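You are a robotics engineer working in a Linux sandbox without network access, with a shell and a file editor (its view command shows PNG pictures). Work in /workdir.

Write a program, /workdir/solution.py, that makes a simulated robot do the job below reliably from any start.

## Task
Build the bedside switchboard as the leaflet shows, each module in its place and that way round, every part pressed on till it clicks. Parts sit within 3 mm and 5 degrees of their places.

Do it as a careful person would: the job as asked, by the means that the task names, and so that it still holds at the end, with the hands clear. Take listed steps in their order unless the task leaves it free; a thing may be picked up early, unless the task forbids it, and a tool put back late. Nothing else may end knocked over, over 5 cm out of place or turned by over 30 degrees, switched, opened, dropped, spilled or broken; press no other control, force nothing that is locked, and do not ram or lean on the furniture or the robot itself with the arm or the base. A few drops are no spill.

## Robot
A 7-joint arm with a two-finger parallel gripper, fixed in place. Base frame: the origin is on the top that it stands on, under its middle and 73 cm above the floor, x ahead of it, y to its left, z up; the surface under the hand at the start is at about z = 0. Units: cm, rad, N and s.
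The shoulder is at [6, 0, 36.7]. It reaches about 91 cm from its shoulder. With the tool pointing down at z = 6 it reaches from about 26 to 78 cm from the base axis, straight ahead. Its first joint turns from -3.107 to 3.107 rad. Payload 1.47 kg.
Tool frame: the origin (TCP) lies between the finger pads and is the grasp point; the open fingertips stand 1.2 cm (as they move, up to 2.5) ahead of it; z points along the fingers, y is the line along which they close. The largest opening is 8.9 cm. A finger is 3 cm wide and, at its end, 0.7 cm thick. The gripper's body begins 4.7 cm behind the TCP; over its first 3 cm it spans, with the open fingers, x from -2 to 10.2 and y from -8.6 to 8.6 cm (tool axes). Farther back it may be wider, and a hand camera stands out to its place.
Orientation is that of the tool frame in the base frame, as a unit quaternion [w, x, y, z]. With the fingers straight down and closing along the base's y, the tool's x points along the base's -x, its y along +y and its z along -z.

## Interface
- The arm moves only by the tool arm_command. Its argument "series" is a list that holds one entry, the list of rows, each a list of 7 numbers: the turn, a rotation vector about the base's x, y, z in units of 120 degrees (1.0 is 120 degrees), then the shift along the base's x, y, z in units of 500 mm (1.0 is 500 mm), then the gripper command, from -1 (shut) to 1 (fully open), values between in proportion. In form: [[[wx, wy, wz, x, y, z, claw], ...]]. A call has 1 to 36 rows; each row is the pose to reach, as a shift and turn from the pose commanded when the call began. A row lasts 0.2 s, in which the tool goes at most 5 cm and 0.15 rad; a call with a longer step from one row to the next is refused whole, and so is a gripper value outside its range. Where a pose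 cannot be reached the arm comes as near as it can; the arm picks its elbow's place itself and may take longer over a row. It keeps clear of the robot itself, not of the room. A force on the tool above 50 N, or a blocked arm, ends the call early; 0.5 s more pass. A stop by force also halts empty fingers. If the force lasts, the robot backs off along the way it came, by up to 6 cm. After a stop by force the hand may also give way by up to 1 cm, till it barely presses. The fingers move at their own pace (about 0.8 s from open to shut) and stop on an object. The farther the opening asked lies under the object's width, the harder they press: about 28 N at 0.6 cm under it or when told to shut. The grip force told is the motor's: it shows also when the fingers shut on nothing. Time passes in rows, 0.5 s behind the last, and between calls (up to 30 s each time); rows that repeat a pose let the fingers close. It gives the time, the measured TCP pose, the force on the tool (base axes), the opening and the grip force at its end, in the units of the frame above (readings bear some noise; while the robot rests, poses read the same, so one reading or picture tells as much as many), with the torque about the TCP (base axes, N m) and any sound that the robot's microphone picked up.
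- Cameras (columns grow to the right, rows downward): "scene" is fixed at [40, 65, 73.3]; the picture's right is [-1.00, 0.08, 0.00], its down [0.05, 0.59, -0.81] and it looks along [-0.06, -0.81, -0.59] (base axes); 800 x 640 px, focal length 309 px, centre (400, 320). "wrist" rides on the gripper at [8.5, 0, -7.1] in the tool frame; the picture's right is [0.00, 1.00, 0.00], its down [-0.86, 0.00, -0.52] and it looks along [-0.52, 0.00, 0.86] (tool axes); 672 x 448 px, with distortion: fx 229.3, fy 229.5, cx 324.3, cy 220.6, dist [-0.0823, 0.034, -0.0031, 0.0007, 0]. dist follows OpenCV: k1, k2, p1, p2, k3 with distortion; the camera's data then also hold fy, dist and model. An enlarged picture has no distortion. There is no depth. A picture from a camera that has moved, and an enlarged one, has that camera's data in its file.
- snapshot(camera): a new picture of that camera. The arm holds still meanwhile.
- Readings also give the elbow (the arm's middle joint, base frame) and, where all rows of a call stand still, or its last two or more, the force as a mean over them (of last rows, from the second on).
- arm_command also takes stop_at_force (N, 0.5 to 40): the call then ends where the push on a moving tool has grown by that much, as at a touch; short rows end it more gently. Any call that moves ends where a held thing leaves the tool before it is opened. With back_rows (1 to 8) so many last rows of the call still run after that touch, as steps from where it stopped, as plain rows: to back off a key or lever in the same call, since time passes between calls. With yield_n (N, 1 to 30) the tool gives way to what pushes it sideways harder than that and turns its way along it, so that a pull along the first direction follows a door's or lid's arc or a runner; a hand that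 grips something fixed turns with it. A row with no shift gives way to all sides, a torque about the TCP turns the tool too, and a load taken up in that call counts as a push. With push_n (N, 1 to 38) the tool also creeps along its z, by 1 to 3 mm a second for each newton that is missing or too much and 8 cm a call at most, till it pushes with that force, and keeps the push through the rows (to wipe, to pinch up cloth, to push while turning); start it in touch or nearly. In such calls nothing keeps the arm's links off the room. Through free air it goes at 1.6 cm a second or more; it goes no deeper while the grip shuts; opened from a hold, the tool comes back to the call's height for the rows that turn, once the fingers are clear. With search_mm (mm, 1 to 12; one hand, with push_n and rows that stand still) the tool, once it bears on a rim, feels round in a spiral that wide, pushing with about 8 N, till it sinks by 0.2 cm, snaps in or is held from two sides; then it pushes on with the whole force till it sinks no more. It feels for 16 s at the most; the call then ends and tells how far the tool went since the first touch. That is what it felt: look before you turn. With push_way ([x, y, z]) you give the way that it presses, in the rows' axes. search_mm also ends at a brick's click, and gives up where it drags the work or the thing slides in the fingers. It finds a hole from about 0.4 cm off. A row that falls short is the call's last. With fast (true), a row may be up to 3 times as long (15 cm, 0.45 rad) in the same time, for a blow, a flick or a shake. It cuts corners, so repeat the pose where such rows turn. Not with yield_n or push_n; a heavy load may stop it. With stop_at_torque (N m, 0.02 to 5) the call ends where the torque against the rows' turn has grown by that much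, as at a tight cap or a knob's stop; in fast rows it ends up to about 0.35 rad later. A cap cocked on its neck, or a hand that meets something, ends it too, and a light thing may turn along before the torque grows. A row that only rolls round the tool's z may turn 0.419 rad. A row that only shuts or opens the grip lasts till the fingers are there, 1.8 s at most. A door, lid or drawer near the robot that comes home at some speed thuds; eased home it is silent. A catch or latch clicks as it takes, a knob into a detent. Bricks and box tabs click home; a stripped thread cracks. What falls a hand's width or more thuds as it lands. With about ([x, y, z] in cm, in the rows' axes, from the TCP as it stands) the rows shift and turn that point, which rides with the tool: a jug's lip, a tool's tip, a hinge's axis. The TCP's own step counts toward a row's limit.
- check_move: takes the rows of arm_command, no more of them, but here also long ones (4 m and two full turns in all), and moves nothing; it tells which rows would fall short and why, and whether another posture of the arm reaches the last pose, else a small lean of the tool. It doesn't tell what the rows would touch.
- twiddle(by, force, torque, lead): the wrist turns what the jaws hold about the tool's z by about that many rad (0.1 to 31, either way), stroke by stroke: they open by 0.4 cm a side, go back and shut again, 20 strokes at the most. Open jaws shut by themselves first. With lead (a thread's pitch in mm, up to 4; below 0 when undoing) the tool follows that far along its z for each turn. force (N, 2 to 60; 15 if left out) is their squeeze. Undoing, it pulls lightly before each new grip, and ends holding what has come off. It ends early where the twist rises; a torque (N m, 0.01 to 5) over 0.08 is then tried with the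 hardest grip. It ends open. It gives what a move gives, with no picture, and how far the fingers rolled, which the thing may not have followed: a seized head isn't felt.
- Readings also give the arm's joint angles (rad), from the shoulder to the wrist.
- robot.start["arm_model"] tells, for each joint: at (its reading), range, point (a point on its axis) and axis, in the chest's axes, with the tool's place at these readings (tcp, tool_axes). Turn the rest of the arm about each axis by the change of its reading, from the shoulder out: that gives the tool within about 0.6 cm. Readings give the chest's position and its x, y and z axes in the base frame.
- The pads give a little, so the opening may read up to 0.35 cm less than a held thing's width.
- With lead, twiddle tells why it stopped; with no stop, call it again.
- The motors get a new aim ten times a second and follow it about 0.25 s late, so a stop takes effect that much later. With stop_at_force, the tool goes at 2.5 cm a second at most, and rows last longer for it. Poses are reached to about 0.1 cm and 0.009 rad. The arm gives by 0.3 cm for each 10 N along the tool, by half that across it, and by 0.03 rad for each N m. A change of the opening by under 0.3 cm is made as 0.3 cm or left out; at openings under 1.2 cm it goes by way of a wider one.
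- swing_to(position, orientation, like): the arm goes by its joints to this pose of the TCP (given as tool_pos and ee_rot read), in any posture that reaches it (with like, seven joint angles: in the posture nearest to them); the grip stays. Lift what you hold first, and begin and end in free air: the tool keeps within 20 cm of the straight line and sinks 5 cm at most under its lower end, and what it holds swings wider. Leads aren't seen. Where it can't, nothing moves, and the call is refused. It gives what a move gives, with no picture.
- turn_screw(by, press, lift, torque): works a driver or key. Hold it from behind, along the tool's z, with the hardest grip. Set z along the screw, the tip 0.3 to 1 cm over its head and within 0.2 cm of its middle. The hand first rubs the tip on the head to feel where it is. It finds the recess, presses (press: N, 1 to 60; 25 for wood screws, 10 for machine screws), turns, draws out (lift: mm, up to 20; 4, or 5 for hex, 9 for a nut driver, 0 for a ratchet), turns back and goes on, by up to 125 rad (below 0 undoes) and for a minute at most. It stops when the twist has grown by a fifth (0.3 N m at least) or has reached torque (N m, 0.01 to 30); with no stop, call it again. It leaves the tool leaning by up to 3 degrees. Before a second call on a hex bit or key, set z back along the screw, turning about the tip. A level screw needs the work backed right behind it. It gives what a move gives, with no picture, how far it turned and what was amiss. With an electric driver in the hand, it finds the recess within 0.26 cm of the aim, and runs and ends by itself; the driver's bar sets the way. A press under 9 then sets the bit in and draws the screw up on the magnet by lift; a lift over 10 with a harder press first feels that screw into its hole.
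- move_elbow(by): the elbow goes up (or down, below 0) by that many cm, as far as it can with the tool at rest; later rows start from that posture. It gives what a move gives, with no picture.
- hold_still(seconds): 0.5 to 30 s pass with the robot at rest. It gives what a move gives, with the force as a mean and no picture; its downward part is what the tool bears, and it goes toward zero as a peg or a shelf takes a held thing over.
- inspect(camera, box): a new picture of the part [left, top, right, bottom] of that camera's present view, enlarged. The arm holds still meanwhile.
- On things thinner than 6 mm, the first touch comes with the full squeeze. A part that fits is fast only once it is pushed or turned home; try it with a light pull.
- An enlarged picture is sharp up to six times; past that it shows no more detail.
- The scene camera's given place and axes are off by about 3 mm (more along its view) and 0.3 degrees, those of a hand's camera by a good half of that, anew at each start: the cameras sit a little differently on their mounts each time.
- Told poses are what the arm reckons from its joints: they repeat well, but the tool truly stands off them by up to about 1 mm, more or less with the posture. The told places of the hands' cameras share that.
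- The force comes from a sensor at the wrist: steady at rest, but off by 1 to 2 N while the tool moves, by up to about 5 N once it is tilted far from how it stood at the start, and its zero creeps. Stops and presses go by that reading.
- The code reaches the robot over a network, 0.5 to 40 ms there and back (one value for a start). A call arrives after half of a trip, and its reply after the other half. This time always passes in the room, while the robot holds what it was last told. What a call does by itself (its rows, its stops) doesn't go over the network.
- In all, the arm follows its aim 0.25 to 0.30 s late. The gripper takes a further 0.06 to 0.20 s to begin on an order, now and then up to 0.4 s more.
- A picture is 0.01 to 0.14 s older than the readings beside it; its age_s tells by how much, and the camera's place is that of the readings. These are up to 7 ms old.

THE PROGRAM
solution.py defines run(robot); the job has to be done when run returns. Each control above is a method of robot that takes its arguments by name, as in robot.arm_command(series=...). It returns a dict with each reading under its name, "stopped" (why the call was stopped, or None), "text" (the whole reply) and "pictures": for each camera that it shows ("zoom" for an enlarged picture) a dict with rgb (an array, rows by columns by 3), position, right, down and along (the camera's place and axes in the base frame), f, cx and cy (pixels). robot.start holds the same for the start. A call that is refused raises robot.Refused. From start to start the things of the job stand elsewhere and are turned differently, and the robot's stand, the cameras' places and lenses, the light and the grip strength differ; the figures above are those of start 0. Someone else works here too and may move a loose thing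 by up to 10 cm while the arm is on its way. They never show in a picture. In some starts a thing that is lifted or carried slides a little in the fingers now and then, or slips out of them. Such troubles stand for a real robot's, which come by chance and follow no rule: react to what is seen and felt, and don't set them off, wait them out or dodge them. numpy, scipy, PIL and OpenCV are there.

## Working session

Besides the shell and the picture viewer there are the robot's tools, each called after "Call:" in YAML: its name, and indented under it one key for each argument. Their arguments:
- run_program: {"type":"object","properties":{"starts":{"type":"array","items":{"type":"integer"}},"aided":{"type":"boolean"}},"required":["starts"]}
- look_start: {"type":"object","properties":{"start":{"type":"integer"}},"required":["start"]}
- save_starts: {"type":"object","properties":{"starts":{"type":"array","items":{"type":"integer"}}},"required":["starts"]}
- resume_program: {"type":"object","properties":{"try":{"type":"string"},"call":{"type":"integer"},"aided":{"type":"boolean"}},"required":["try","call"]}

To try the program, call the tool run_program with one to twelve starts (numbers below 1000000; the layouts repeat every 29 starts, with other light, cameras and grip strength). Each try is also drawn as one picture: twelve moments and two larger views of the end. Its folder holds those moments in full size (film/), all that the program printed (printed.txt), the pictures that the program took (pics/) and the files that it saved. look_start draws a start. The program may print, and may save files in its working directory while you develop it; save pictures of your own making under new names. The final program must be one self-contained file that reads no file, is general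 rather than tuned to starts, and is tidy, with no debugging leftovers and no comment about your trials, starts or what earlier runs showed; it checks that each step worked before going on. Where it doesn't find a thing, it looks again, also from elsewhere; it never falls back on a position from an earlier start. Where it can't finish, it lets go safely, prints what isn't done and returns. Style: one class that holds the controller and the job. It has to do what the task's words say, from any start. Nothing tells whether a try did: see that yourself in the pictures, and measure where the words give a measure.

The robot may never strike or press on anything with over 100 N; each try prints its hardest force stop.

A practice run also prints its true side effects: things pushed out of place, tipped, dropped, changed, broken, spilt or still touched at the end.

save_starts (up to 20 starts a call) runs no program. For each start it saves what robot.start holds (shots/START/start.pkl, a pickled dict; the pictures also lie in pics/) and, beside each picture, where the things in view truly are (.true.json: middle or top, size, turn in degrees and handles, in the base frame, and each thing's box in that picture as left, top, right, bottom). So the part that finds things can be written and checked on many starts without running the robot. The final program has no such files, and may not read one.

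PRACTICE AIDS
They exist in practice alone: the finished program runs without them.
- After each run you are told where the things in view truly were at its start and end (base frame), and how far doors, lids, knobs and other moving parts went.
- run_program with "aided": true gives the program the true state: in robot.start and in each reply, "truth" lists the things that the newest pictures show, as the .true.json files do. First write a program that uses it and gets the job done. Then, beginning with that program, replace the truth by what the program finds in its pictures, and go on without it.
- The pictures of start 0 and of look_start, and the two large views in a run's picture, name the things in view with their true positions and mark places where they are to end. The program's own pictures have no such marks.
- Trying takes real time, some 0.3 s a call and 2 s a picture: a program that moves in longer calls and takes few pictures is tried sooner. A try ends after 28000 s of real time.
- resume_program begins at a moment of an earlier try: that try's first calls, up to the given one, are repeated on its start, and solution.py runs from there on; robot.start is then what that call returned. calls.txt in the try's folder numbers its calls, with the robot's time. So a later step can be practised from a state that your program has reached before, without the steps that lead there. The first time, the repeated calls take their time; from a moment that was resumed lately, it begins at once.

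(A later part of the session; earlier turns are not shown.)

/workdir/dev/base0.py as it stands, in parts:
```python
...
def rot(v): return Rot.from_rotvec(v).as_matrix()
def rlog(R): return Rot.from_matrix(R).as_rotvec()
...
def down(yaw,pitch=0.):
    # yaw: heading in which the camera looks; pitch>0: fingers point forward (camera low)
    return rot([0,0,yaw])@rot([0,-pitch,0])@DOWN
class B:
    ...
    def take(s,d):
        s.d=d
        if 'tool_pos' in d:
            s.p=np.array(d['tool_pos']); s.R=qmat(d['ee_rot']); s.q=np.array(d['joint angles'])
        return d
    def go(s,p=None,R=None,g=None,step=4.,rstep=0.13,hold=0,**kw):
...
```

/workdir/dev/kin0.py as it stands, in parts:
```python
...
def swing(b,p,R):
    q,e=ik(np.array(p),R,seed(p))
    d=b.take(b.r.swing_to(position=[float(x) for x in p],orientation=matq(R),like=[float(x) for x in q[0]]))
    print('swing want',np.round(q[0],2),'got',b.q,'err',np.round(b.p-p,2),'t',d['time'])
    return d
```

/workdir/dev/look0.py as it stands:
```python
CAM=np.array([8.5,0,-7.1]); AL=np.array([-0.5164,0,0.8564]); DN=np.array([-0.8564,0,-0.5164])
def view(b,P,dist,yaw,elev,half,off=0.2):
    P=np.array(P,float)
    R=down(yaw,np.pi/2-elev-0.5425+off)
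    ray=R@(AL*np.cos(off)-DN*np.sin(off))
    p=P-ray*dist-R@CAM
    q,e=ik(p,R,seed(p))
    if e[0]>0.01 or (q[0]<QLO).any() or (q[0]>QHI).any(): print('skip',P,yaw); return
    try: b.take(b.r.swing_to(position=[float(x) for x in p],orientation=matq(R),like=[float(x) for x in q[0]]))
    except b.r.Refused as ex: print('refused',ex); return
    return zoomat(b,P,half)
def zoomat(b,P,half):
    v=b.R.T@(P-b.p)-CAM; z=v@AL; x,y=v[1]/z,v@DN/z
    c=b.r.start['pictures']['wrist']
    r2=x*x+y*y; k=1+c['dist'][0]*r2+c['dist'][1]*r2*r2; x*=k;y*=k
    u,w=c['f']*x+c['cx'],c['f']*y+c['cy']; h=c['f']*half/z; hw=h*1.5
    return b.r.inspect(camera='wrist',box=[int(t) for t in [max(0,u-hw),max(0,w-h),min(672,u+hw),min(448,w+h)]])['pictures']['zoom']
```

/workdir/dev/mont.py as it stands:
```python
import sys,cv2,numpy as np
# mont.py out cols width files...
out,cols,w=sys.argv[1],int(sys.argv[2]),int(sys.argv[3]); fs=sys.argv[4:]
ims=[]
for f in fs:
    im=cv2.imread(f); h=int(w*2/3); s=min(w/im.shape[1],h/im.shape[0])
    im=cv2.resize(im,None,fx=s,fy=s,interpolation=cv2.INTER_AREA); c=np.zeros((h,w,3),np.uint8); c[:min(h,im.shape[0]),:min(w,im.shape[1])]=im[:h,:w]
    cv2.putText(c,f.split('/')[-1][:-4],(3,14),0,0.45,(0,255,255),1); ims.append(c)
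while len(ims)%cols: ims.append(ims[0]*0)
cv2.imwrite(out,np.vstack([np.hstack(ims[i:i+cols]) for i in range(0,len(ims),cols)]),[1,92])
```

View /tmp/a.jpg

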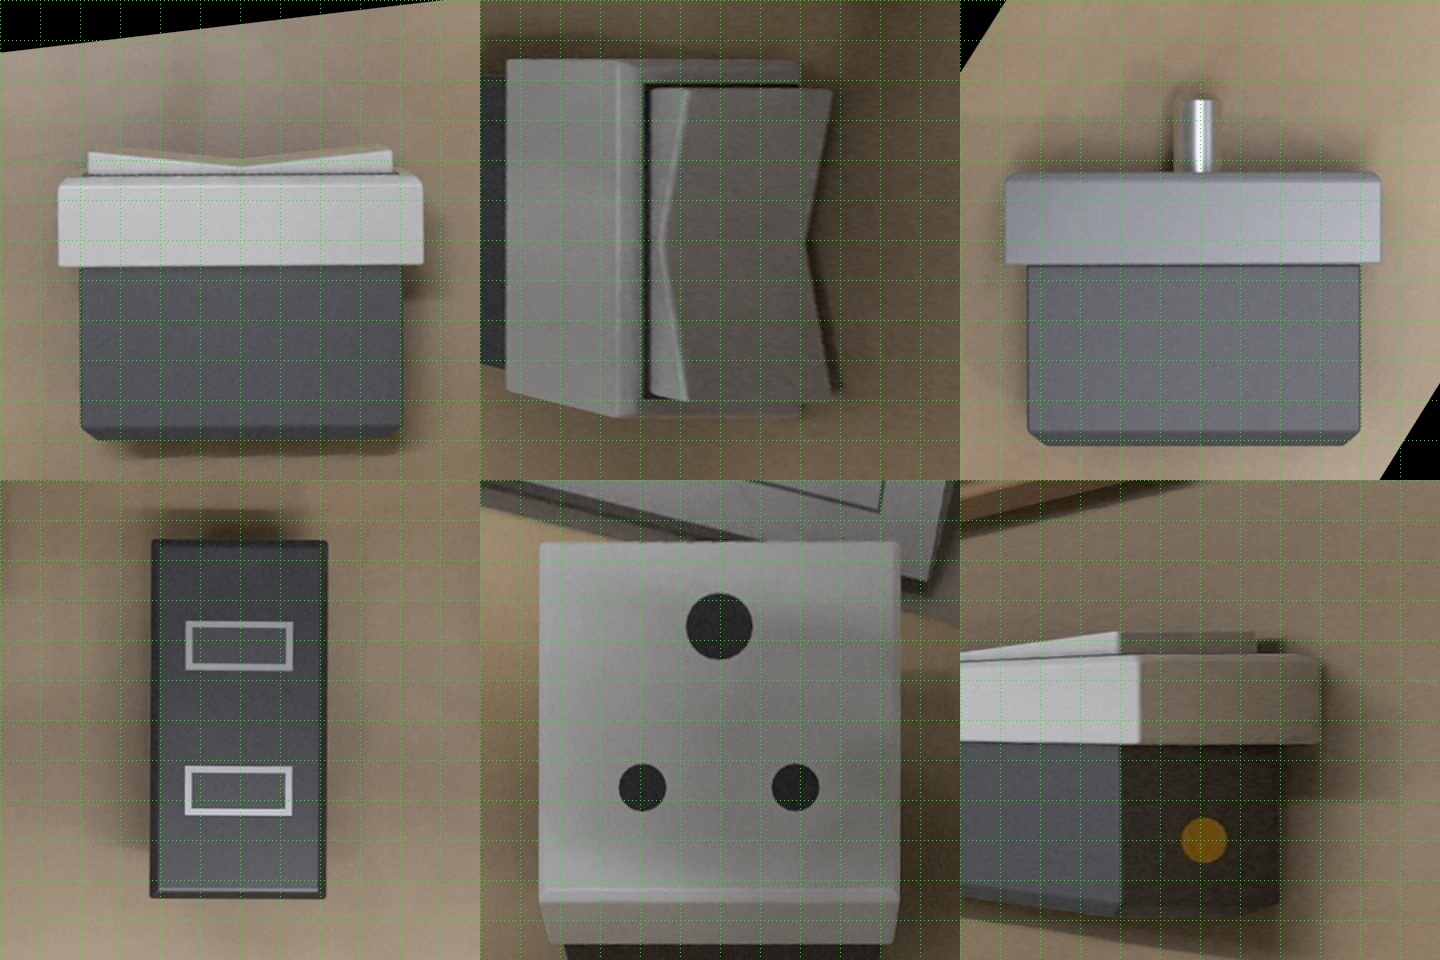

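```bash
cd /workdir
cat dev/base0.py dev/kin0.py dev/look0.py > solution.py; cat >> solution.py <<'EOF'
import time
def run(robot):
    np.set_printoptions(suppress=True,precision=2,linewidth=200)
    b=B(robot); t0=time.time()
    def T(n,d=None): return [t for t in (d or robot.start)['truth'] if t['name']==n][0]
    def say(tag,d): print(tag,b.p,d['ft_force'],d['wrist_torque'],'w',d['gripper_width'],d['gripper_force'],[l for l in d['text'].split('\n') if not l.startswith(('time','tool_pos','ee_rot','ft_f','wrist_t','gripper_','joint','elbow','chest'))],[k for k in d if k not in robot.start],'t',d['time'],round(time.time()-t0))
    def exact(p,R,g=None):
        b.go(p,R,g); 
    def G(w): return w/4.44-1
    def where(n):
        d=robot.snapshot(camera='wrist'); print('   truth',[(t['centre'],t['yaw'],t['tilt'],t['foot_top_z']) for t in d['truth'] if t['name']==n])
    C=np.array([33,15.5,0]); CR=rot([0,0,-np.pi/2])
    g=T('grid frame'); a=np.radians(g['yaw']); P=np.array([*g['centre'][:2],0])+rot([0,0,a])@[0,-3.2,0]
    swing(b,[42,5,30],down(np.pi))
    swing(b,P+[0,0,12],down(a+np.pi/2))
    b.go(P+[0,0,6],down(a+np.pi/2),G(6.2),hold=3)
    say('down',b.go(P+[0,0,2.2+2.3],down(a+np.pi/2),step=0.3,stop_at_force=5))
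    say('grip',b.go(g=G(4.0),hold=4))
    say('lift',b.go(b.p+[0,0,9],step=2,hold=3))
    where('grid frame')
    Q=C+CR@[0,-3.2,0]
    b.go(Q+[0,0,14],down(0))
    say('above',b.go(Q+[0,0,10],down(0),hold=3)); where('grid frame')
    say('set',b.go(Q+[0,0,8.3],down(0),step=0.1,stop_at_force=4)); where('grid frame')
    say('open',b.go(g=G(6.0),hold=3))
    b.go(b.p+[0,0,3]); where('grid frame')
    b.go(C+[0,0,11],down(0),-1,hold=4)
    say('touch',b.go(C+[0,0,9.3],step=0.1,stop_at_force=3))
    z=b.p[2]
    for i in range(12):
        d=b.go([*C[:2],z-0.1*(i+1)],hold=2); say('press',d)
        if d['ft_force'][2]>36: break
    b.go(b.p+[0,0,5]); where('grid frame')
    for n,x,y in (('three-pin module',-4.6,-3.5),('charger module',3.45,-3.5)):
        m=T(n); a=np.radians(m['yaw']); P=np.array([*m['centre'][:2],0])
        b.go([*b.p[:2],18])
        swing(b,P+[0,0,18],down(a+np.pi))
        b.go(P+[0,0,9],down(a+np.pi),G(5.7))
        b.go(P+[0,0,5.0-0.8+2.39],down(a+np.pi),step=0.5,stop_at_force=5)
        say('grip',b.go(g=G(3.8),hold=4))
        say('lift',b.go(b.p+[0,0,10],hold=3))
        zoomat(b,b.p-[0,0,3],4)
        Q=C+CR@[x,y,0]
        b.go(Q+[0,0,16],down(np.pi/2))
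        say('above',b.go(Q+[0,0,12.6],down(np.pi/2),hold=2)); zoomat(b,b.p-[0,0,4],4); where(n)
        say('in',b.go(Q+[0,0,9.7],step=0.1,stop_at_force=3)); where(n)
        z=b.p[2]
        for i in range(9):
            d=b.go([*Q[:2],z-0.12*(i+1)],hold=2); say('press',d)
            if d['ft_force'][2]>30: break
        b.go([*Q[:2],b.p[2]]);b.go(g=G(5.5),hold=3); b.go(b.p+[0,0,4]); where(n)
    m=T('cover plate'); P=np.array([*m['centre'][:2],0])
    b.go([*b.p[:2],18]); swing(b,P+[0,0,18],down(np.pi/2))
    b.go(P+[0,0,8],down(np.pi/2),G(4))
    b.go(P+[0,0,3.3-0.5+2.53],down(np.pi/2),step=0.5,stop_at_force=5)
    say('grip',b.go(g=G(1.5),hold=4)); say('lift',b.go(b.p+[0,0,10],hold=3)); where('cover plate')
    b.go(C+[0,0,15],down(np.pi/2)); b.go(C+[0,0,12.5],down(np.pi/2)); where('cover plate')
    say('set',b.go(C+[0,0,10],step=0.1,stop_at_force=3)); where('cover plate')
    b.go(g=G(3.2),hold=3); b.go(b.p+[0,0,3]); where('cover plate'); b.go(g=-1,hold=4)
    say('touch',b.go(C+[0,0,10.3],step=0.1,stop_at_force=3))
    z=b.p[2]
    for i in range(12):
        d=b.go([*C[:2],z-0.1*(i+1)],hold=2); say('press',d)
        if d['ft_force'][2]>36: break
    b.go(b.p+[0,0,8]); where('cover plate')
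EOF
```

```text
(no output)
```

Call:
run_program:
  starts: [2]
  aided: true

```text
start 2: the program ran to its end; ended at 135 s after 104 calls; force stops 1, the hardest at 54 N; side effects: none; picture: runs/007_start2/film.png
truly, at the start (base frame, cm): grid frame middle [30.3, 51.6, 2.4], turned -8.0 degrees; indicator module middle [46.6, 59.5, 1.8], turned 120.0 degrees; white switch module middle [49.9, 45.1, 2.8], turned -84.0 degrees; white switch module middle [45.6, 8.6, 2.8], turned 6.0 degrees; white switch module middle [45.2, -12.0, 2.8], turned -156.0 degrees; white switch module middle [45.1, 24.0, 2.8], turned 86.0 degrees; dimmer module middle [33.2, 33.4, 2.8], turned -122.0 degrees; fan regulator module middle [47.7, 32.9, 2.8], turned 141.0 degrees; three-pin module middle [46.6, -3.8, 3.4], turned -76.0 degrees; red switch module middle [51.8, -23.3, 2.5], turned 4.0 degrees; charger module middle [46.5, 39.5, 3.4], turned -90.0 degrees; blank module middle [46.5, 27.5, 3.4], turned -90.0 degrees; cover plate middle [30.5, -11.5, 2.5], turned -90.0 degrees; small knob middle [22.3, 24.2, 2.5], turned -73.0 degrees; small knob middle [17.6, 5.1, 0.8], turned 72.0 degrees; surface case middle [33.0, 15.5, 4.5], turned -90.0 degrees
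truly, at the end (base frame, cm): grid frame middle [33.0, 15.5, 6.6], turned -90.0 degrees; indicator module middle [46.6, 59.5, 1.8], turned 120.0 degrees; white switch module middle [49.9, 45.0, 2.8], turned -84.0 degrees; white switch module middle [45.6, 8.6, 2.8], turned 6.0 degrees; white switch module middle [45.2, -12.0, 2.8], turned -156.0 degrees; white switch module middle [45.1, 24.0, 2.8], turned 86.0 degrees; dimmer module middle [33.2, 33.4, 2.8], turned -122.0 degrees; fan regulator module middle [47.7, 32.9, 2.8], turned 141.0 degrees; three-pin module middle [29.5, 20.1, 6.9], turned -90.0 degrees; red switch module middle [51.8, -23.4, 2.5], turned 3.0 degrees; charger module middle [29.4, 12.1, 7.6], turned -90.0 degrees; blank module middle [46.5, 27.5, 3.4], turned -90.0 degrees; cover plate middle [30.6, -11.4, 2.5], turned -90.0 degrees; small knob middle [22.3, 24.2, 2.5], turned -73.0 degrees; small knob middle [17.6, 5.1, 0.8], turned 72.0 degrees; surface case middle [33.0, 15.5, 4.5], turned -90.0 degrees
12.8 262
   truth [([30.6, -11.4, 2.5], -90.0, 0, [1.7, 3.3])]
   truth [([30.6, -11.4, 2.5], -90.0, 0, [1.7, 3.3])]
touch [32.95 15.52 10.3 ] [0.0, -0.3, 0.3] [0.03, 0.0, 0.0] w 0.0 22.5 ['stops so far: 1, the hardest at 54 N'] ["joints allow a turn about the tool's z of", 'stops so far'] t 123.5 279
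press [33.03 15.56 10.2 ] [0.1, 0.0, 0.6] [-0.01, 0.02, 0.01] w 0.0 22.6 ['mean force: [0.09, 0.01, 0.25]', 'stops so far: 1, the hardest at 54 N'] ['mean force', "joints allow a turn about the tool's z of", 'stops so far'] t 124.7 281
press [32.96 15.4  10.07] [0.0, -0.2, -0.3] [0.03, 0.0, 0.0] w 0.0 22.7 ['mean force: [-0.02, -0.05, 0.09]', 'stops so far: 1, the hardest at 54 N'] ['mean force', "joints allow a turn about the tool's z of", 'stops so far'] t 126.0 283
press [33.05 15.57 10.08] [-0.1, -0.1, 0.2] [0.01, -0.02, 0.01] w 0.0 22.4 ['mean force: [0.15, -0.17, 0.14]', 'stops so far: 1, the hardest at 54 N'] ['mean force', "joints allow a turn about the tool's z of", 'stops so far'] t 127.1 285
press [32.97 15.44  9.87] [-0.1, 0.1, 0.0] [-0.02, -0.02, 0.0] w 0.0 22.0 ['mean force: [-0.04, -0.06, 0.13]', 'stops so far: 1, the hardest at 54 N'] ['mean force', "joints allow a turn about the tool's z of", 'stops so far'] t 128.3 286
press [32.94 15.52  9.75] [-0.3, -0.2, 0.2] [0.03, -0.05, 0.0] w 0.0 22.5 ['mean force: [-0.14, -0.13, 0.23]', 'stops so far: 1, the hardest at 54 N'] ['mean force', "joints allow a turn about the tool's z of", 'stops so far'] t 129.4 288
press [33.04 15.56  9.78] [0.0, 0.1, -0.1] [-0.02, 0.0, 0.0] w 0.0 22.5 ['mean force: [0.11, -0.15, 0.21]', 'stops so far: 1, the hardest at 54 N'] ['mean force', "joints allow a turn about the tool's z of", 'stops so far'] t 130.6 291
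press [33.07 15.53  9.76] [-2.1, 0.4, 8.9] [0.1, 0.07, 0.04] w 0.0 22.2 ['mean force: [-2.36, 0.21, 8.92]', 'stops so far: 1, the hardest at 54 N'] ['mean force', "joints allow a turn about the tool's z of", 'stops so far'] t 131.7 294
press [33.08 15.53  9.76] [-5.7, -1.7, 19.1] [0.12, 0.12, 0.02] w 0.0 21.8 ['mean force: [-5.78, -1.59, 19.28]', 'stops so far: 1, the hardest at 54 N'] ['mean force', "joints allow a turn about the tool's z of", 'stops so far'] t 132.9 298
press [33.09 15.54  9.75] [-9.7, -4.5, 37.0] [0.09, 0.26, 0.0] w 0.0 21.8 ['mean force: [-9.95, -4.56, 37.21]', 'stops so far: 1, the hardest at 54 N'] ['mean force', "joints allow a turn about the tool's z of", 'stops so far'] t 134.1 302
   truth [([30.6, -11.4, 2.5], -90.0, 0, [1.7, 3.3])]
```

```bash
cd /workdir; grep -v '^swing' runs/007_start2/printed.txt | sed -e "s/\[[^[]*joints allow[^]]*\]//; s/'mean force: [^']*',\? \?//; s/: the force on the tool changed by as much as was asked; the commanded pose now lies on the row's line, as far along as the tool got/ TOUCH/; s/'stops so far[^']*'//" | head -64 | cut -c1-230
```

```text
down [29.9  48.43  4.51] [-0.1, -0.3, 0.0] [0.02, -0.02, 0.01] w 6.2 0.0 []  t 10.3 15
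grip [29.88 48.45  4.53] [0.0, -0.6, 1.8] [-0.22, -0.49, -0.02] w 4.84 27.3 []  t 12.3 21
lift [29.85 48.41 13.45] [-0.1, 0.1, -1.4] [-0.05, -0.01, 0.0] w 4.84 26.4 []  t 14.4 26
   truth [([30.3, 51.5, 11.4], -8.0, 0, [10.7, 12.1])]
above [29.81 15.58 10.01] [0.0, 0.0, -0.8] [-0.02, 0.03, 0.0] w 4.84 26.9 []  t 18.8 39
   truth [([33.0, 15.6, 7.9], -90.0, 0, [7.2, 8.7])]
set [29.76 15.53  8.84] [0.3, -0.1, 1.3] [0.12, 0.01, 0.03] w 4.84 27.4 ["stopped in row 15 TOUCH"]  t 22.3 50
   truth [([33.0, 15.5, 6.7], -90.0, 0, [6.0, 7.4])]
open [29.77 15.54  8.84] [0.0, 0.0, 0.2] [-0.01, 0.0, 0.0] w 5.96 0.2 []  t 23.9 54
   truth [([33.0, 15.5, 6.7], -90.0, 0, [6.0, 7.4])]
touch [32.99 15.51  9.89] [0.1, 0.2, 0.9] [-0.04, 0.03, 0.0] w 0.0 21.6 ["stopped in row 14 TOUCH"]  t 29.9 65
press [33.   15.51  9.88] [-0.8, -0.4, 4.0] [0.0, 0.07, 0.01] w 0.0 22.0 []  t 31.0 69
press [33.02 15.49  9.87] [-3.9, 0.3, 11.4] [0.01, 0.05, 0.07] w 0.0 22.3 []  t 32.2 72
press [33.04 15.5   9.85] [-5.1, -1.3, 17.6] [-0.08, 0.1, 0.16] w 0.0 22.0 []  t 33.4 75
press [33.04 15.49  9.74] [-9.4, -2.0, 33.7] [-0.05, 0.13, 0.15] w 0.0 21.4 ['heard: snap']  t 34.5 78
press [33.06 15.49  9.74] [-11.7, -2.9, 44.4] [-0.07, 0.21, 0.17] w 0.0 21.8 []  t 35.7 82
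   truth [([33.0, 15.5, 6.6], -90.0, 0, [5.9, 7.3])]
grip [46.58 -3.75  6.58] [0.1, -0.2, 0.3] [0.03, 0.01, 0.0] w 4.48 27.5 []  t 45.3 102
lift [46.58 -3.77 16.66] [-0.2, 0.0, -0.4] [0.0, -0.03, 0.0] w 4.48 26.6 []  t 47.1 105
above [29.46 20.07 12.6 ] [-0.1, -0.2, -0.3] [0.02, -0.02, 0.0] w 4.48 27.1 []  t 50.6 113
   truth [([29.5, 20.0, 9.4], -90.0, 0, [7.7, 11.0])]
in [29.53 20.11 11.97] [0.8, 0.2, -0.7] [-0.02, -0.02, 0.01] w 4.48 27.7 [, "stopped in row 8 TOUCH"]  t 52.9 120
   truth [([29.5, 20.1, 8.7], -90.0, 0, [7.1, 10.4])]
press [29.55 20.09 11.85] [-0.1, -0.2, -0.4] [0.03, -0.06, 0.01] w 4.48 26.9 []  t 54.1 125
press [29.51 20.1  11.77] [2.3, 0.0, 0.3] [0.01, -0.11, 0.05] w 4.48 27.0 []  t 55.2 128
press [29.51 20.1  11.69] [2.7, -0.3, 0.6] [-0.01, -0.13, 0.06] w 4.48 27.1 []  t 56.4 130
press [29.47 20.07 11.4 ] [0.9, 0.1, -0.1] [0.03, -0.08, 0.05] w 4.48 27.6 []  t 57.6 134
press [29.48 20.07 11.4 ] [0.3, 0.2, -0.3] [-0.02, -0.07, 0.02] w 4.48 27.4 []  t 58.7 136
press [29.47 20.14 11.24] [0.1, 0.5, -0.2] [-0.09, -0.01, 0.0] w 4.48 27.6 []  t 59.9 140
press [29.47 20.14 11.13] [0.2, -0.2, -0.2] [0.02, 0.01, 0.01] w 4.48 27.7 []  t 61.0 142
press [29.53 20.08 11.01] [-0.6, 0.4, -0.1] [-0.01, 0.01, 0.02] w 4.48 27.1 []  t 62.2 145
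press [29.54 20.08 10.89] [-0.3, 0.0, -0.1] [0.02, -0.02, 0.01] w 4.48 26.9 []  t 63.3 148
   truth [([29.5, 20.1, 6.9], -90.0, 0, [5.2, 8.5])]
grip [46.44 39.5   6.67] [0.0, -0.3, 0.5] [0.03, -0.01, 0.0] w 4.48 26.9 []  t 74.1 167
lift [46.45 39.51 16.67] [0.3, 0.0, -0.4] [0.0, 0.04, 0.0] w 4.48 26.9 []  t 75.8 170
above [29.48 12.01 12.55] [0.0, 0.1, 0.0] [-0.01, 0.0, 0.0] w 4.48 26.9 []  t 79.4 179
   truth [([29.4, 12.0, 9.2], -90.0, 1, [7.6, 10.9])]
in [29.56 12.06 12.09] [-0.3, 0.1, 0.5] [-0.03, -0.04, 0.0] w 4.48 27.3 [, "stopped in row 8 TOUCH"]  t 81.5 188
   truth [([29.6, 12.1, 8.8], -90.0, 1, [7.1, 10.5])]
press [29.54 12.07 12.08] [1.3, -3.3, 2.8] [-0.1, -0.09, -0.07] w 4.48 27.5 []  t 82.7 194
press [29.54 12.05 12.07] [-1.8, -2.0, 8.4] [-0.03, -0.1, -0.04] w 4.48 27.1 []  t 83.9 197
press [29.52 12.06 12.06] [-3.1, -5.3, 16.9] [-0.15, -0.17, -0.04] w 4.48 26.8 []  t 85.0 201
press [29.45 12.02 11.05] [2.7, -0.4, 2.4] [0.02, -0.07, -0.01] w 4.48 27.0 []  t 86.2 204
press [29.37 12.05 11.26] [3.3, 0.8, -4.0] [0.0, -0.15, -0.03] w 4.48 27.2 []  t 87.3 208
press [29.47 12.04 11.51] [-1.2, -0.5, 0.7] [-0.06, 0.12, -0.02] w 4.48 27.3 []  t 88.5 212
press [29.49 12.06 11.42] [-4.3, -1.8, 6.6] [0.01, 0.15, -0.03] w 4.48 26.8 []  t 89.6 215
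press [29.51 12.04 11.07] [-3.2, -0.9, 3.8] [-0.05, 0.09, -0.03] w 4.48 27.7 []  t 90.8 219
press [29.51 12.04 11.06] [-3.1, -1.1, 3.5] [0.0, 0.08, -0.02] w 4.48 26.6 []  t 92.0 222
   truth [([29.4, 12.0, 7.6], -90.0, 3, [5.8, 9.4])]
grip [ 30.52 -11.55   5.37] [0.3, -0.2, 0.1] [0.01, 0.04, 0.01] w 2.32 27.2 []  t 103.0 244
lift [ 30.48 -11.46  15.34] [0.2, 0.1, 0.0] [-0.02, 0.03, 0.0] w 1.44 0.0 ['heard: thud', , 'stopped in row 6: the held thing left the tool; the commanded pose is now the measured one']  t 104.4 248
   truth [([30.6, -11.4, 2.5], -90.0, 0, [1.7, 3.3])]
   truth [([30.6, -11.4, 2.5], -90.0, 0, [1.7, 3.3])]
set [33.04 15.54 10.03] [0.0, 0.0, 0.0] [0.0, 0.0, 0.01] w 1.44 0.0 []  t 112.8 262
   truth [([30.6, -11.4, 2.5], -90.0, 0, [1.7, 3.3])]
   truth [([30.6, -11.4, 2.5], -90.0, 0, [1.7, 3.3])]
touch [32.95 15.52 10.3 ] [0.0, -0.3, 0.3] [0.03, 0.0, 0.0] w 0.0 22.5 []  t 123.5 279
press [33.03 15.56 10.2 ] [0.1, 0.0, 0.6] [-0.01, 0.02, 0.01] w 0.0 22.6 []  t 124.7 281
press [32.96 15.4  10.07] [0.0, -0.2, -0.3] [0.03, 0.0, 0.0] w 0.0 22.7 []  t 126.0 283
press [33.05 15.57 10.08] [-0.1, -0.1, 0.2] [0.01, -0.02, 0.01] w 0.0 22.4 []  t 127.1 285
press [32.97 15.44  9.87] [-0.1, 0.1, 0.0] [-0.02, -0.02, 0.0] w 0.0 22.0 []  t 128.3 286
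press [32.94 15.52  9.75] [-0.3, -0.2, 0.2] [0.03, -0.05, 0.0] w 0.0 22.5 []  t 129.4 288
press [33.04 15.56  9.78] [0.0, 0.1, -0.1] [-0.02, 0.0, 0.0] w 0.0 22.5 []  t 130.6 291
press [33.07 15.53  9.76] [-2.1, 0.4, 8.9] [0.1, 0.07, 0.04] w 0.0 22.2 []  t 131.7 294
```

```bash
cd /workdir; cat runs/007_start2/calls.txt | sed -n '30,75p' | tr '\n' ';'; python3 dev/mont.py /tmp/a.jpg 2 672 $(ls runs/007_start2/pics/*zoom.png | tail -2) $(ls runs/007_start2/pics/*wrist.png | tail -5 | head -1)  $(ls runs/007_start2/pics/*wrist.png | tail -1)
```

```text
30 47.1 s arm_command;31 47.1 s inspect;32 49.5 s arm_command;33 50.6 s arm_command;34 50.6 s inspect;35 50.7 s snapshot;36 52.9 s arm_command;37 52.9 s snapshot;38 54.1 s arm_command;39 55.2 s arm_command;40 56.4 s arm_command;41 57.6 s arm_command;42 58.7 s arm_command;43 59.9 s arm_command;44 61.0 s arm_command;45 62.2 s arm_command;46 63.3 s arm_command;47 64.1 s arm_command;48 65.9 s arm_command;49 66.6 s arm_command;50 66.6 s snapshot;51 67.4 s arm_command;52 69.3 s swing_to;53 70.6 s arm_command;54 72.1 s arm_command;55 74.1 s arm_command;56 75.8 s arm_command;57 75.9 s inspect;58 78.2 s arm_command;59 79.4 s arm_command;60 79.4 s inspect;61 79.5 s snapshot;62 81.5 s arm_command;63 81.5 s snapshot;64 82.7 s arm_command;65 83.9 s arm_command;66 85.0 s arm_command;67 86.2 s arm_command;68 87.3 s arm_command;69 88.5 s arm_command;70 89.6 s arm_command;71 90.8 s arm_command;72 92.0 s arm_command;73 92.7 s arm_command;74 94.7 s arm_command;75 95.5 s arm_command;
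```

View /tmp/a.jpg

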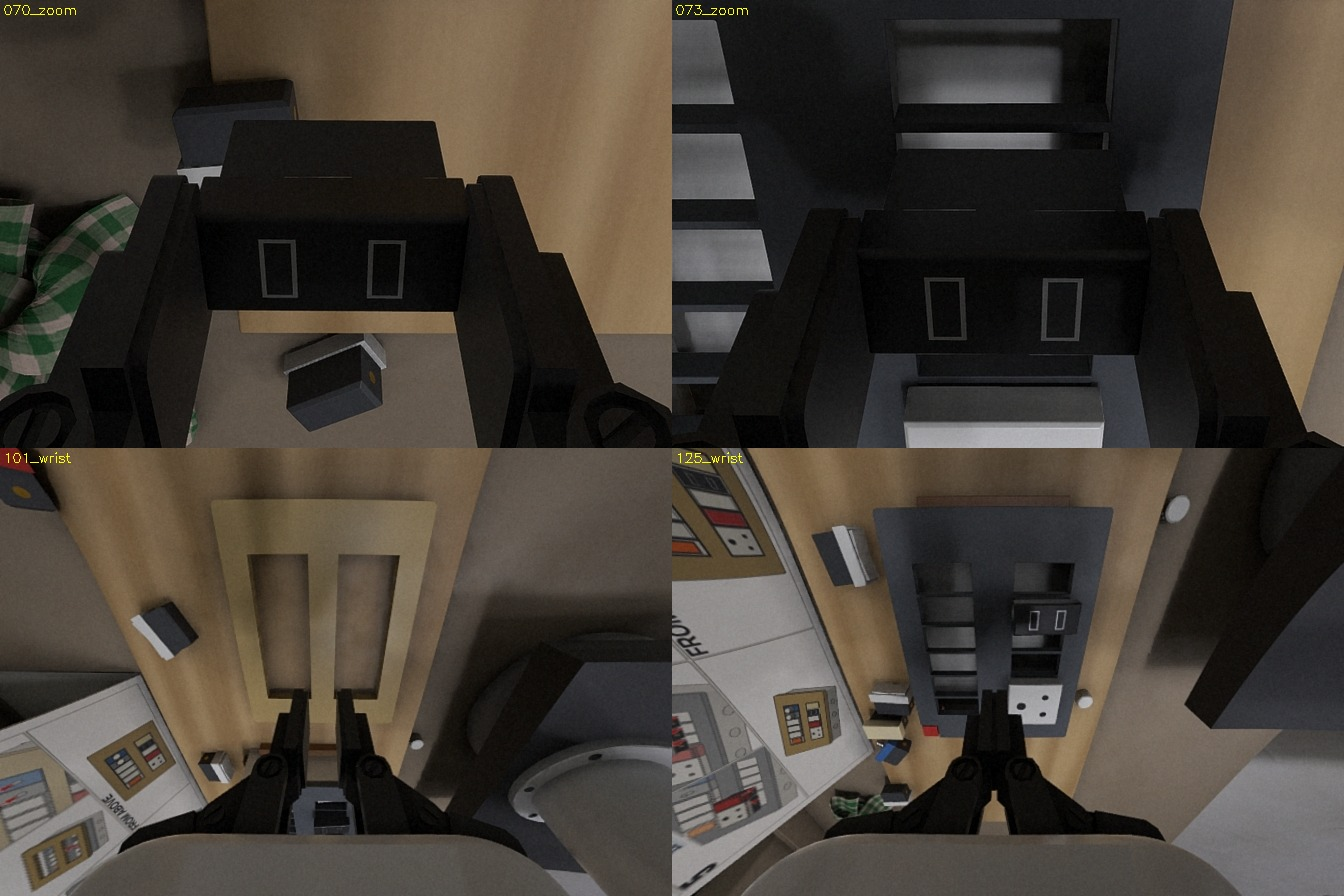

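```bash
cd /workdir
cat dev/base0.py dev/kin0.py dev/look0.py > solution.py; cat >> solution.py <<'EOF'
import time
class A(B):
    def sync(s): s.ap=s.p.copy(); s.aR=s.R.copy()
    def mv(s,p=None,R=None,g=None,step=4.,hold=0,**kw):
        p=s.ap if p is None else np.array(p,float); R=s.aR if R is None else R
        if g is not None: s.g=g
        dp=p-s.ap; w=rlog(R@s.aR.T)
        n=int(max(1,np.ceil(np.linalg.norm(dp)/step),np.ceil(np.linalg.norm(w)/0.14)))
        rows=[[*map(float,w*min(i,n)/n/np.radians(120)),*map(float,dp*min(i,n)/n/50),float(s.g)] for i in range(1,n+1+hold)]
        d=s.take(s.r.arm_command(series=[rows],**kw))
        if 'yield_n' in kw or 'push_n' in kw: s.sync()
        elif d['stopped']:
            if "row's line" in d['text']:
                k=(s.p-s.ap)@dp/(dp@dp); s.ap=s.ap+k*dp; s.aR=rot(k*w)@s.aR
            else: s.sync()
        else: s.ap=p; s.aR=R
        return d
def run(robot):
    np.set_printoptions(suppress=True,precision=2,linewidth=200)
    b=A(robot); b.g=3.8/4.44-1; b.sync()
    C=np.array([33,15.5,0]); CR=rot([0,0,-np.pi/2]); Q=C+CR@[3.45,-3.5,0]
    def say(tag,d): print(tag,CR.T@(b.p-Q),np.degrees(rlog(b.R@down(np.pi/2).T)),CR.T@d['ft_force'],[l[:200].replace("the force on the tool changed by as much as was asked; the commanded pose now lies on the row's line, as far along as the tool got",'T') for l in d['text'].split('\n') if not l.startswith(('time','tool_pos','ee_rot','ft_f','wrist_t','gripper_','joint','elbow','chest','mean','stops'))],d['time'])
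    def up(dx,dy,a):
        b.mv(b.ap+[0,0,12.6-b.ap[2]]); b.mv(Q+CR@[dx,dy,12.5],down(np.pi/2+np.radians(a))); print('--',dx,dy,a)
    for dx,dy,a in ((0,0,0),(0.08,0,0),(-0.08,0,0),(0,0.08,0),(0,-0.08,0),(0.16,0,0),(0,0,1.5),(0,0,-1.5)):
        up(dx,dy,a); say('plain',b.mv(b.ap-[0,0,1.3],step=0.15,stop_at_force=4))
    for dx,dy,a in ((0.12,0,0),(-0.12,0.12,0),(0,-0.15,1.5)):
        up(dx,dy,a); say('yield',b.mv(b.ap-[0,0,1.3],step=0.15,stop_at_force=10,yield_n=1))
    for dx,dy,a in ((0.12,0,0),(-0.12,0.12,0),(0.3,-0.15,1.5)):
        up(dx,dy,a); say('search',b.mv(hold=2,push_n=8,search_mm=4))
EOF
```

```text
(no output)
```

Call:
resume_program:
  try: "runs/007_start2"
  call: 59

```text
start 2: the program ran to its end; ended at 130 s after 42 calls; force stops 1, the hardest at 54 N; side effects: sb charger is still touched; picture: runs/008_start2/film.png
truly, at the start (base frame, cm): grid frame middle [30.3, 51.6, 2.4], turned -8.0 degrees; indicator module middle [46.6, 59.5, 1.8], turned 120.0 degrees; white switch module middle [49.9, 45.1, 2.8], turned -84.0 degrees; white switch module middle [45.6, 8.6, 2.8], turned 6.0 degrees; white switch module middle [45.2, -12.0, 2.8], turned -156.0 degrees; white switch module middle [45.1, 24.0, 2.8], turned 86.0 degrees; dimmer module middle [33.2, 33.4, 2.8], turned -122.0 degrees; fan regulator module middle [47.7, 32.9, 2.8], turned 141.0 degrees; three-pin module middle [46.6, -3.8, 3.4], turned -76.0 degrees; red switch module middle [51.8, -23.3, 2.5], turned 4.0 degrees; charger module middle [46.5, 39.5, 3.4], turned -90.0 degrees; blank module middle [46.5, 27.5, 3.4], turned -90.0 degrees; cover plate middle [30.5, -11.5, 2.5], turned -90.0 degrees; small knob middle [22.3, 24.2, 2.5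], turned -73.0 degrees; small knob middle [17.6, 5.1, 0.8], turned 72.0 degrees; surface case middle [33.0, 15.5, 4.5], turned -90.0 degrees
truly, at the end (base frame, cm): grid frame middle [33.0, 15.4, 6.6], turned -90.0 degrees; indicator module middle [46.6, 59.5, 1.8], turned 120.0 degrees; white switch module middle [49.9, 45.0, 2.8], turned -84.0 degrees; white switch module middle [45.6, 8.6, 2.8], turned 6.0 degrees; white switch module middle [45.2, -12.0, 2.8], turned -156.0 degrees; white switch module middle [45.1, 24.0, 2.8], turned 86.0 degrees; dimmer module middle [33.2, 33.4, 2.8], turned -122.0 degrees; fan regulator module middle [47.7, 32.9, 2.8], turned 141.0 degrees; three-pin module middle [29.5, 20.1, 6.9], turned -90.0 degrees; red switch module middle [51.9, -23.4, 2.4], turned 0.0 degrees; charger module middle [29.5, 12.0, 7.4], turned -90.0 degrees; blank module middle [46.5, 27.5, 3.4], turned -90.0 degrees; cover plate middle [30.5, -11.5, 2.5], turned -90.0 degrees; small knob middle [22.3, 24.2, 2.5], turned -73.0 degrees; small knob middle [17.6, 5.1, 0.8], turned 72.0 degrees; surface case middle [33.0, 15.4, 4.5], turned -90.0 degrees
-- 0 0 0
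plain [-0.1   0.09 12.19] [-0.08  0.08  0.32] [ 0.8 -0.   0.4] ['stopped in row 5: T'] 82.4
-- 0.08 0 0
plain [ 0.02  0.07 12.12] [-0.08  0.08  0.32] [ 0.2 -0.2  0.7] ['stopped in row 5: T'] 85.4
-- -0.08 0 0
plain [-0.2   0.02 12.31] [0.08 0.08 0.32] [-0.1  0.2  0.1] ['stopped in row 3: T'] 88.1
-- 0 0.08 0
plain [-0.09  0.17 12.22] [-0.08  0.08  0.32] [ 0.5 -0.3  0.5] ['stopped in row 4: T'] 91.0
-- 0 -0.08 0
plain [-0.04  0.01 12.15] [-0.08  0.08  0.32] [ 0.3 -0.2  0.5] ['stopped in row 5: T'] 94.0
-- 0.16 0 0
plain [ 0.02  0.07 12.1 ] [0.08 0.08 0.32] [-0.1 -0.2  0.4] ['stopped in row 5: T'] 97.1
-- 0 0 1.5
plain [-0.03  0.05 12.16] [-0.08  0.08  1.78] [ 0.5 -0.1  0.8] ['stopped in row 5: T'] 100.1
-- 0 0 -1.5
plain [-0.11  0.08 12.2 ] [ 0.    0.   -1.13] [ 0.2 -0.2  0.3] ['stopped in row 4: T'] 103.0
-- 0.12 0 0
yield [ 0.01  0.06 12.05] [0.   0.16 0.32] [0.2 0.1 0.1] ['stopped in row 6: T'] 106.3
-- -0.12 0.12 0
yield [-0.11  0.17 12.17] [ 0.    0.   -0.16] [ 0.4 -0.4  0.5] ['stopped in row 6: T'] 109.5
-- 0 -0.15 1.5
yield [-0.02 -0.08 12.12] [-0.   -0.16  1.13] [0.1 0.4 0.1] ['stopped in row 6: T'] 112.7
-- 0.12 0 0
search [ 0.09  0.07 10.74] [0.49 0.32 0.16] [-0.1  0.4  0.8] ['the tool went since the first touch: [0.04, -0.03, -1.32]', 'stopped in row 3: it sank and bears again, or is held from two sides; the commanded pose is now the measured one'] 117.7
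-- -0.12 0.12 0
search [ 0.04  0.02 10.74] [-0.08 -0.08  0.16] [-0.2  0.2  0.8] ['the tool went since the first touch: [-0.13, -0.12, -1.45]', 'stopped in row 3: it sank and bears again, or is held from two sides; the commanded pose is now the measured one'] 123.5
-- 0.3 -0.15 1.5
search [ 0.06  0.03 10.72] [0.08 0.24 0.16] [-0.2  0.6  1. ] ['the tool went since the first touch: [0.06, 0.19, -1.51]', 'stopped in row 3: it sank and bears again, or is held from two sides; the commanded pose is now the measured one'] 130.4
```

```bash
cd /workdir; tail -2 runs/008_start2/calls.txt; python3 - <<'EOF'
s=open('solution.py').read()
i=s.index("    for dx,dy,a in ((0,0,0)")
open('dev/exp_head.py','w').write(s[:i])
s=s[:i]+'''
    def where():
        d=robot.snapshot(camera='wrist'); print('   truth',[(t['name'][:3],t['centre'],t['yaw'],t['tilt'],t['foot_top_z']) for t in d['truth'] if t['name'][:3] in('cha','thr','gri')])
    for i in range(8):
        d=b.mv(b.ap-[0,0,0.12],hold=1); say('p',d)
        if d['ft_force'][2]>25: break
    where()
    say('rel',b.mv(b.p,g=5.5/4.44-1,hold=2)); b.mv(b.ap+[0,0,5]); where()
    zoomat(b,Q+[0,0,8],4)
    Q=C+CR@[-4.6,-3.5,0]
    b.mv(Q+[0,0,12],g=-1,hold=3)
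    say('touch',b.mv(Q+[0,0,10.3],step=0.15,stop_at_force=3))
    for i in range(8):
        d=b.mv(b.ap-[0,0,0.12],hold=1); say('p',d)
        if d['ft_force'][2]>25: break
    b.mv(b.ap+[0,0,5]); where()
    zoomat(b,Q+[3,0,7],4)
    zoomat(b,C+CR@[3.45,3.5,7],4)
    b.mv(C+CR@[-3,3.5,16],down(np.pi/2,0.4))
    zoomat(b,C+CR@[3.45,3.5,7],4)
'''
open('solution.py','w').write(s)
EOF
```

```text
100 125.0 s arm_command
101 130.4 s arm_command
```

Call:
resume_program:
  try: "runs/008_start2"
  call: 101
  aided: true

```text
start 2: the program crashed; ended at 140 s after 12 calls; force stops 0; side effects: none; picture: runs/009_start2/film.png
truly, at the start (base frame, cm): grid frame middle [30.3, 51.6, 2.4], turned -8.0 degrees; indicator module middle [46.6, 59.5, 1.8], turned 120.0 degrees; white switch module middle [49.9, 45.1, 2.8], turned -84.0 degrees; white switch module middle [45.6, 8.6, 2.8], turned 6.0 degrees; white switch module middle [45.2, -12.0, 2.8], turned -156.0 degrees; white switch module middle [45.1, 24.0, 2.8], turned 86.0 degrees; dimmer module middle [33.2, 33.4, 2.8], turned -122.0 degrees; fan regulator module middle [47.7, 32.9, 2.8], turned 141.0 degrees; three-pin module middle [46.6, -3.8, 3.4], turned -76.0 degrees; red switch module middle [51.8, -23.3, 2.5], turned 4.0 degrees; charger module middle [46.5, 39.5, 3.4], turned -90.0 degrees; blank module middle [46.5, 27.5, 3.4], turned -90.0 degrees; cover plate middle [30.5, -11.5, 2.5], turned -90.0 degrees; small knob middle [22.3, 24.2, 2.5], turned -73.0 degrees; small knob middle [17.6, 5.1, 0.8], turned 72.0 degrees; surface case middle [33.0, 15.5, 4.5], turned -90.0 degrees
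truly, at the end (base frame, cm): grid frame middle [33.0, 15.5, 6.6], turned -90.0 degrees; indicator module middle [46.6, 59.5, 1.8], turned 120.0 degrees; white switch module middle [49.9, 45.0, 2.8], turned -84.0 degrees; white switch module middle [45.6, 8.6, 2.8], turned 6.0 degrees; white switch module middle [45.2, -12.0, 2.8], turned -156.0 degrees; white switch module middle [45.1, 24.0, 2.8], turned 86.0 degrees; dimmer module middle [33.2, 33.4, 2.8], turned -122.0 degrees; fan regulator module middle [47.7, 32.9, 2.8], turned 141.0 degrees; three-pin module middle [29.5, 20.1, 6.9], turned -90.0 degrees; red switch module middle [51.9, -23.4, 2.4], turned 0.0 degrees; charger module middle [29.5, 12.0, 6.8], turned -90.0 degrees; blank module middle [46.5, 27.5, 3.4], turned -90.0 degrees; cover plate middle [30.5, -11.5, 2.5], turned -90.0 degrees; small knob middle [22.3, 24.2, 2.5], turned -73.0 degrees; small knob middle [17.6, 5.1, 0.8], turned 72.0 degrees; surface case middle [33.0, 15.5, 4.5], turned -90.0 degrees
p [ 0.07  0.03 10.73] [0.08 0.41 0.16] [ 0.6 -0.1  3.7] [] 131.3
p [ 0.07  0.04 10.73] [0.   0.49 0.16] [ 0.8 -1.6  7.1] [] 132.3
p [ 0.06  0.05 10.69] [0.   0.49 0.16] [ 1.3 -2.5 10.5] [] 133.3
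p [ 0.06  0.05 10.65] [0.   0.49 0.16] [ 1.5 -3.4 12.5] [] 134.2
p [ 0.06  0.05 10.6 ] [0.   0.49 0.16] [ 2.  -4.1 15. ] [] 135.2
p [ 0.06  0.06 10.25] [0.   0.49 0.16] [ 1.7 -2.   9.2] [] 136.1
p [ 0.09  0.05 10.12] [0.   0.49 0.16] [ 1.4 -1.8  8.5] ['heard: snap'] 137.1
p [ 0.05  0.08 10.08] [0.08 0.41 0.16] [ 1.6 -2.8 10.4] [] 138.0
   truth [('gri', [33.0, 15.5, 6.6], -90.0, 0, [5.9, 7.3]), ('thr', [29.5, 20.1, 6.9], -90.0, 0, [5.2, 8.5]), ('cha', [29.5, 12.0, 6.8], -90.0, 1, [5.1, 8.5])]
rel [ 0.05  0.07 10.07] [0.08 0.41 0.16] [ 0.1 -0.   0. ] [] 139.2
   truth [('gri', [33.0, 15.5, 6.6], -90.0, 0, [5.9, 7.3]), ('thr', [29.5, 20.1, 6.9], -90.0, 0, [5.2, 8.5]), ('cha', [29.5, 12.0, 6.8], -90.0, 1, [5.1, 8.5])]
Traceback (most recent call last):
  File "solution.py", line 125, in run
    zoomat(b,Q+[0,0,8],4)
    ~~~~~~^^^^^^^^^^^^^^^
  File "solution.py", line 89, in zoomat
    c=b.r.start['pictures']['wrist']
      ~~~~~~~~~~~~~~~~~~~~~^^^^^^^^^
KeyError: 'wrist'
```

```bash
cd /workdir; sed -i "s/    c=b.r.start\['pictures'\]\['wrist'\]/    c=dict(f=229.3,cx=324.3,cy=220.6,dist=[-0.0823,0.034])/" dev/look0.py solution.py dev/exp_head.py; cat >> solution.py <<'EOF'
    def G(w): return w/4.44-1
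    P=np.array([30.5,-11.5,0]); Q=P
    b.mv([*b.ap[:2],18],down(np.pi/2)); b.mv(P+[0,0,18])
    for depth in (0.5,1.0):
        b.mv(P+[0,0,8],down(np.pi/2),G(4))
        b.mv(P+[0,0,3.3-depth+2.53],down(np.pi/2),step=0.5)
        say('grip',b.mv(g=G(1.5),hold=3)); say('lift',b.mv(b.ap+[0,0,2],hold=10))
        say('put',b.mv(P+[0,0,3.3-depth+2.53],down(np.pi/2),step=0.5)); 
        if depth<1: b.mv(g=G(4),hold=2)
    b.mv(P+[0,0,15]); Q=C
    b.mv(C+[0,0,15]); b.mv(C+[0,0,12.5])
    say('set',b.mv(C+[0,0,10],step=0.15,stop_at_force=3))
    def cov():
        d=robot.snapshot(camera='wrist'); print('   truth',[(t['name'][:3],t['centre'],t['yaw'],t['tilt'],t['foot_top_z']) for t in d['truth'] if t['name'][:3] in('cov',)])
    cov()
    say('open',b.mv(g=G(3.2),hold=3)); b.mv(b.ap+[0,0,3]); cov(); b.mv(g=-1,hold=3)
    say('touch',b.mv(C+[0,0,10.3],step=0.15,stop_at_force=3))
    for i in range(12):
        d=b.mv(b.ap-[0,0,0.2],hold=1); say('p',d)
        if d['ft_force'][2]>33: break
    b.mv(b.ap+[0,0,8]); cov()
EOF
```

```text
(no output)
```

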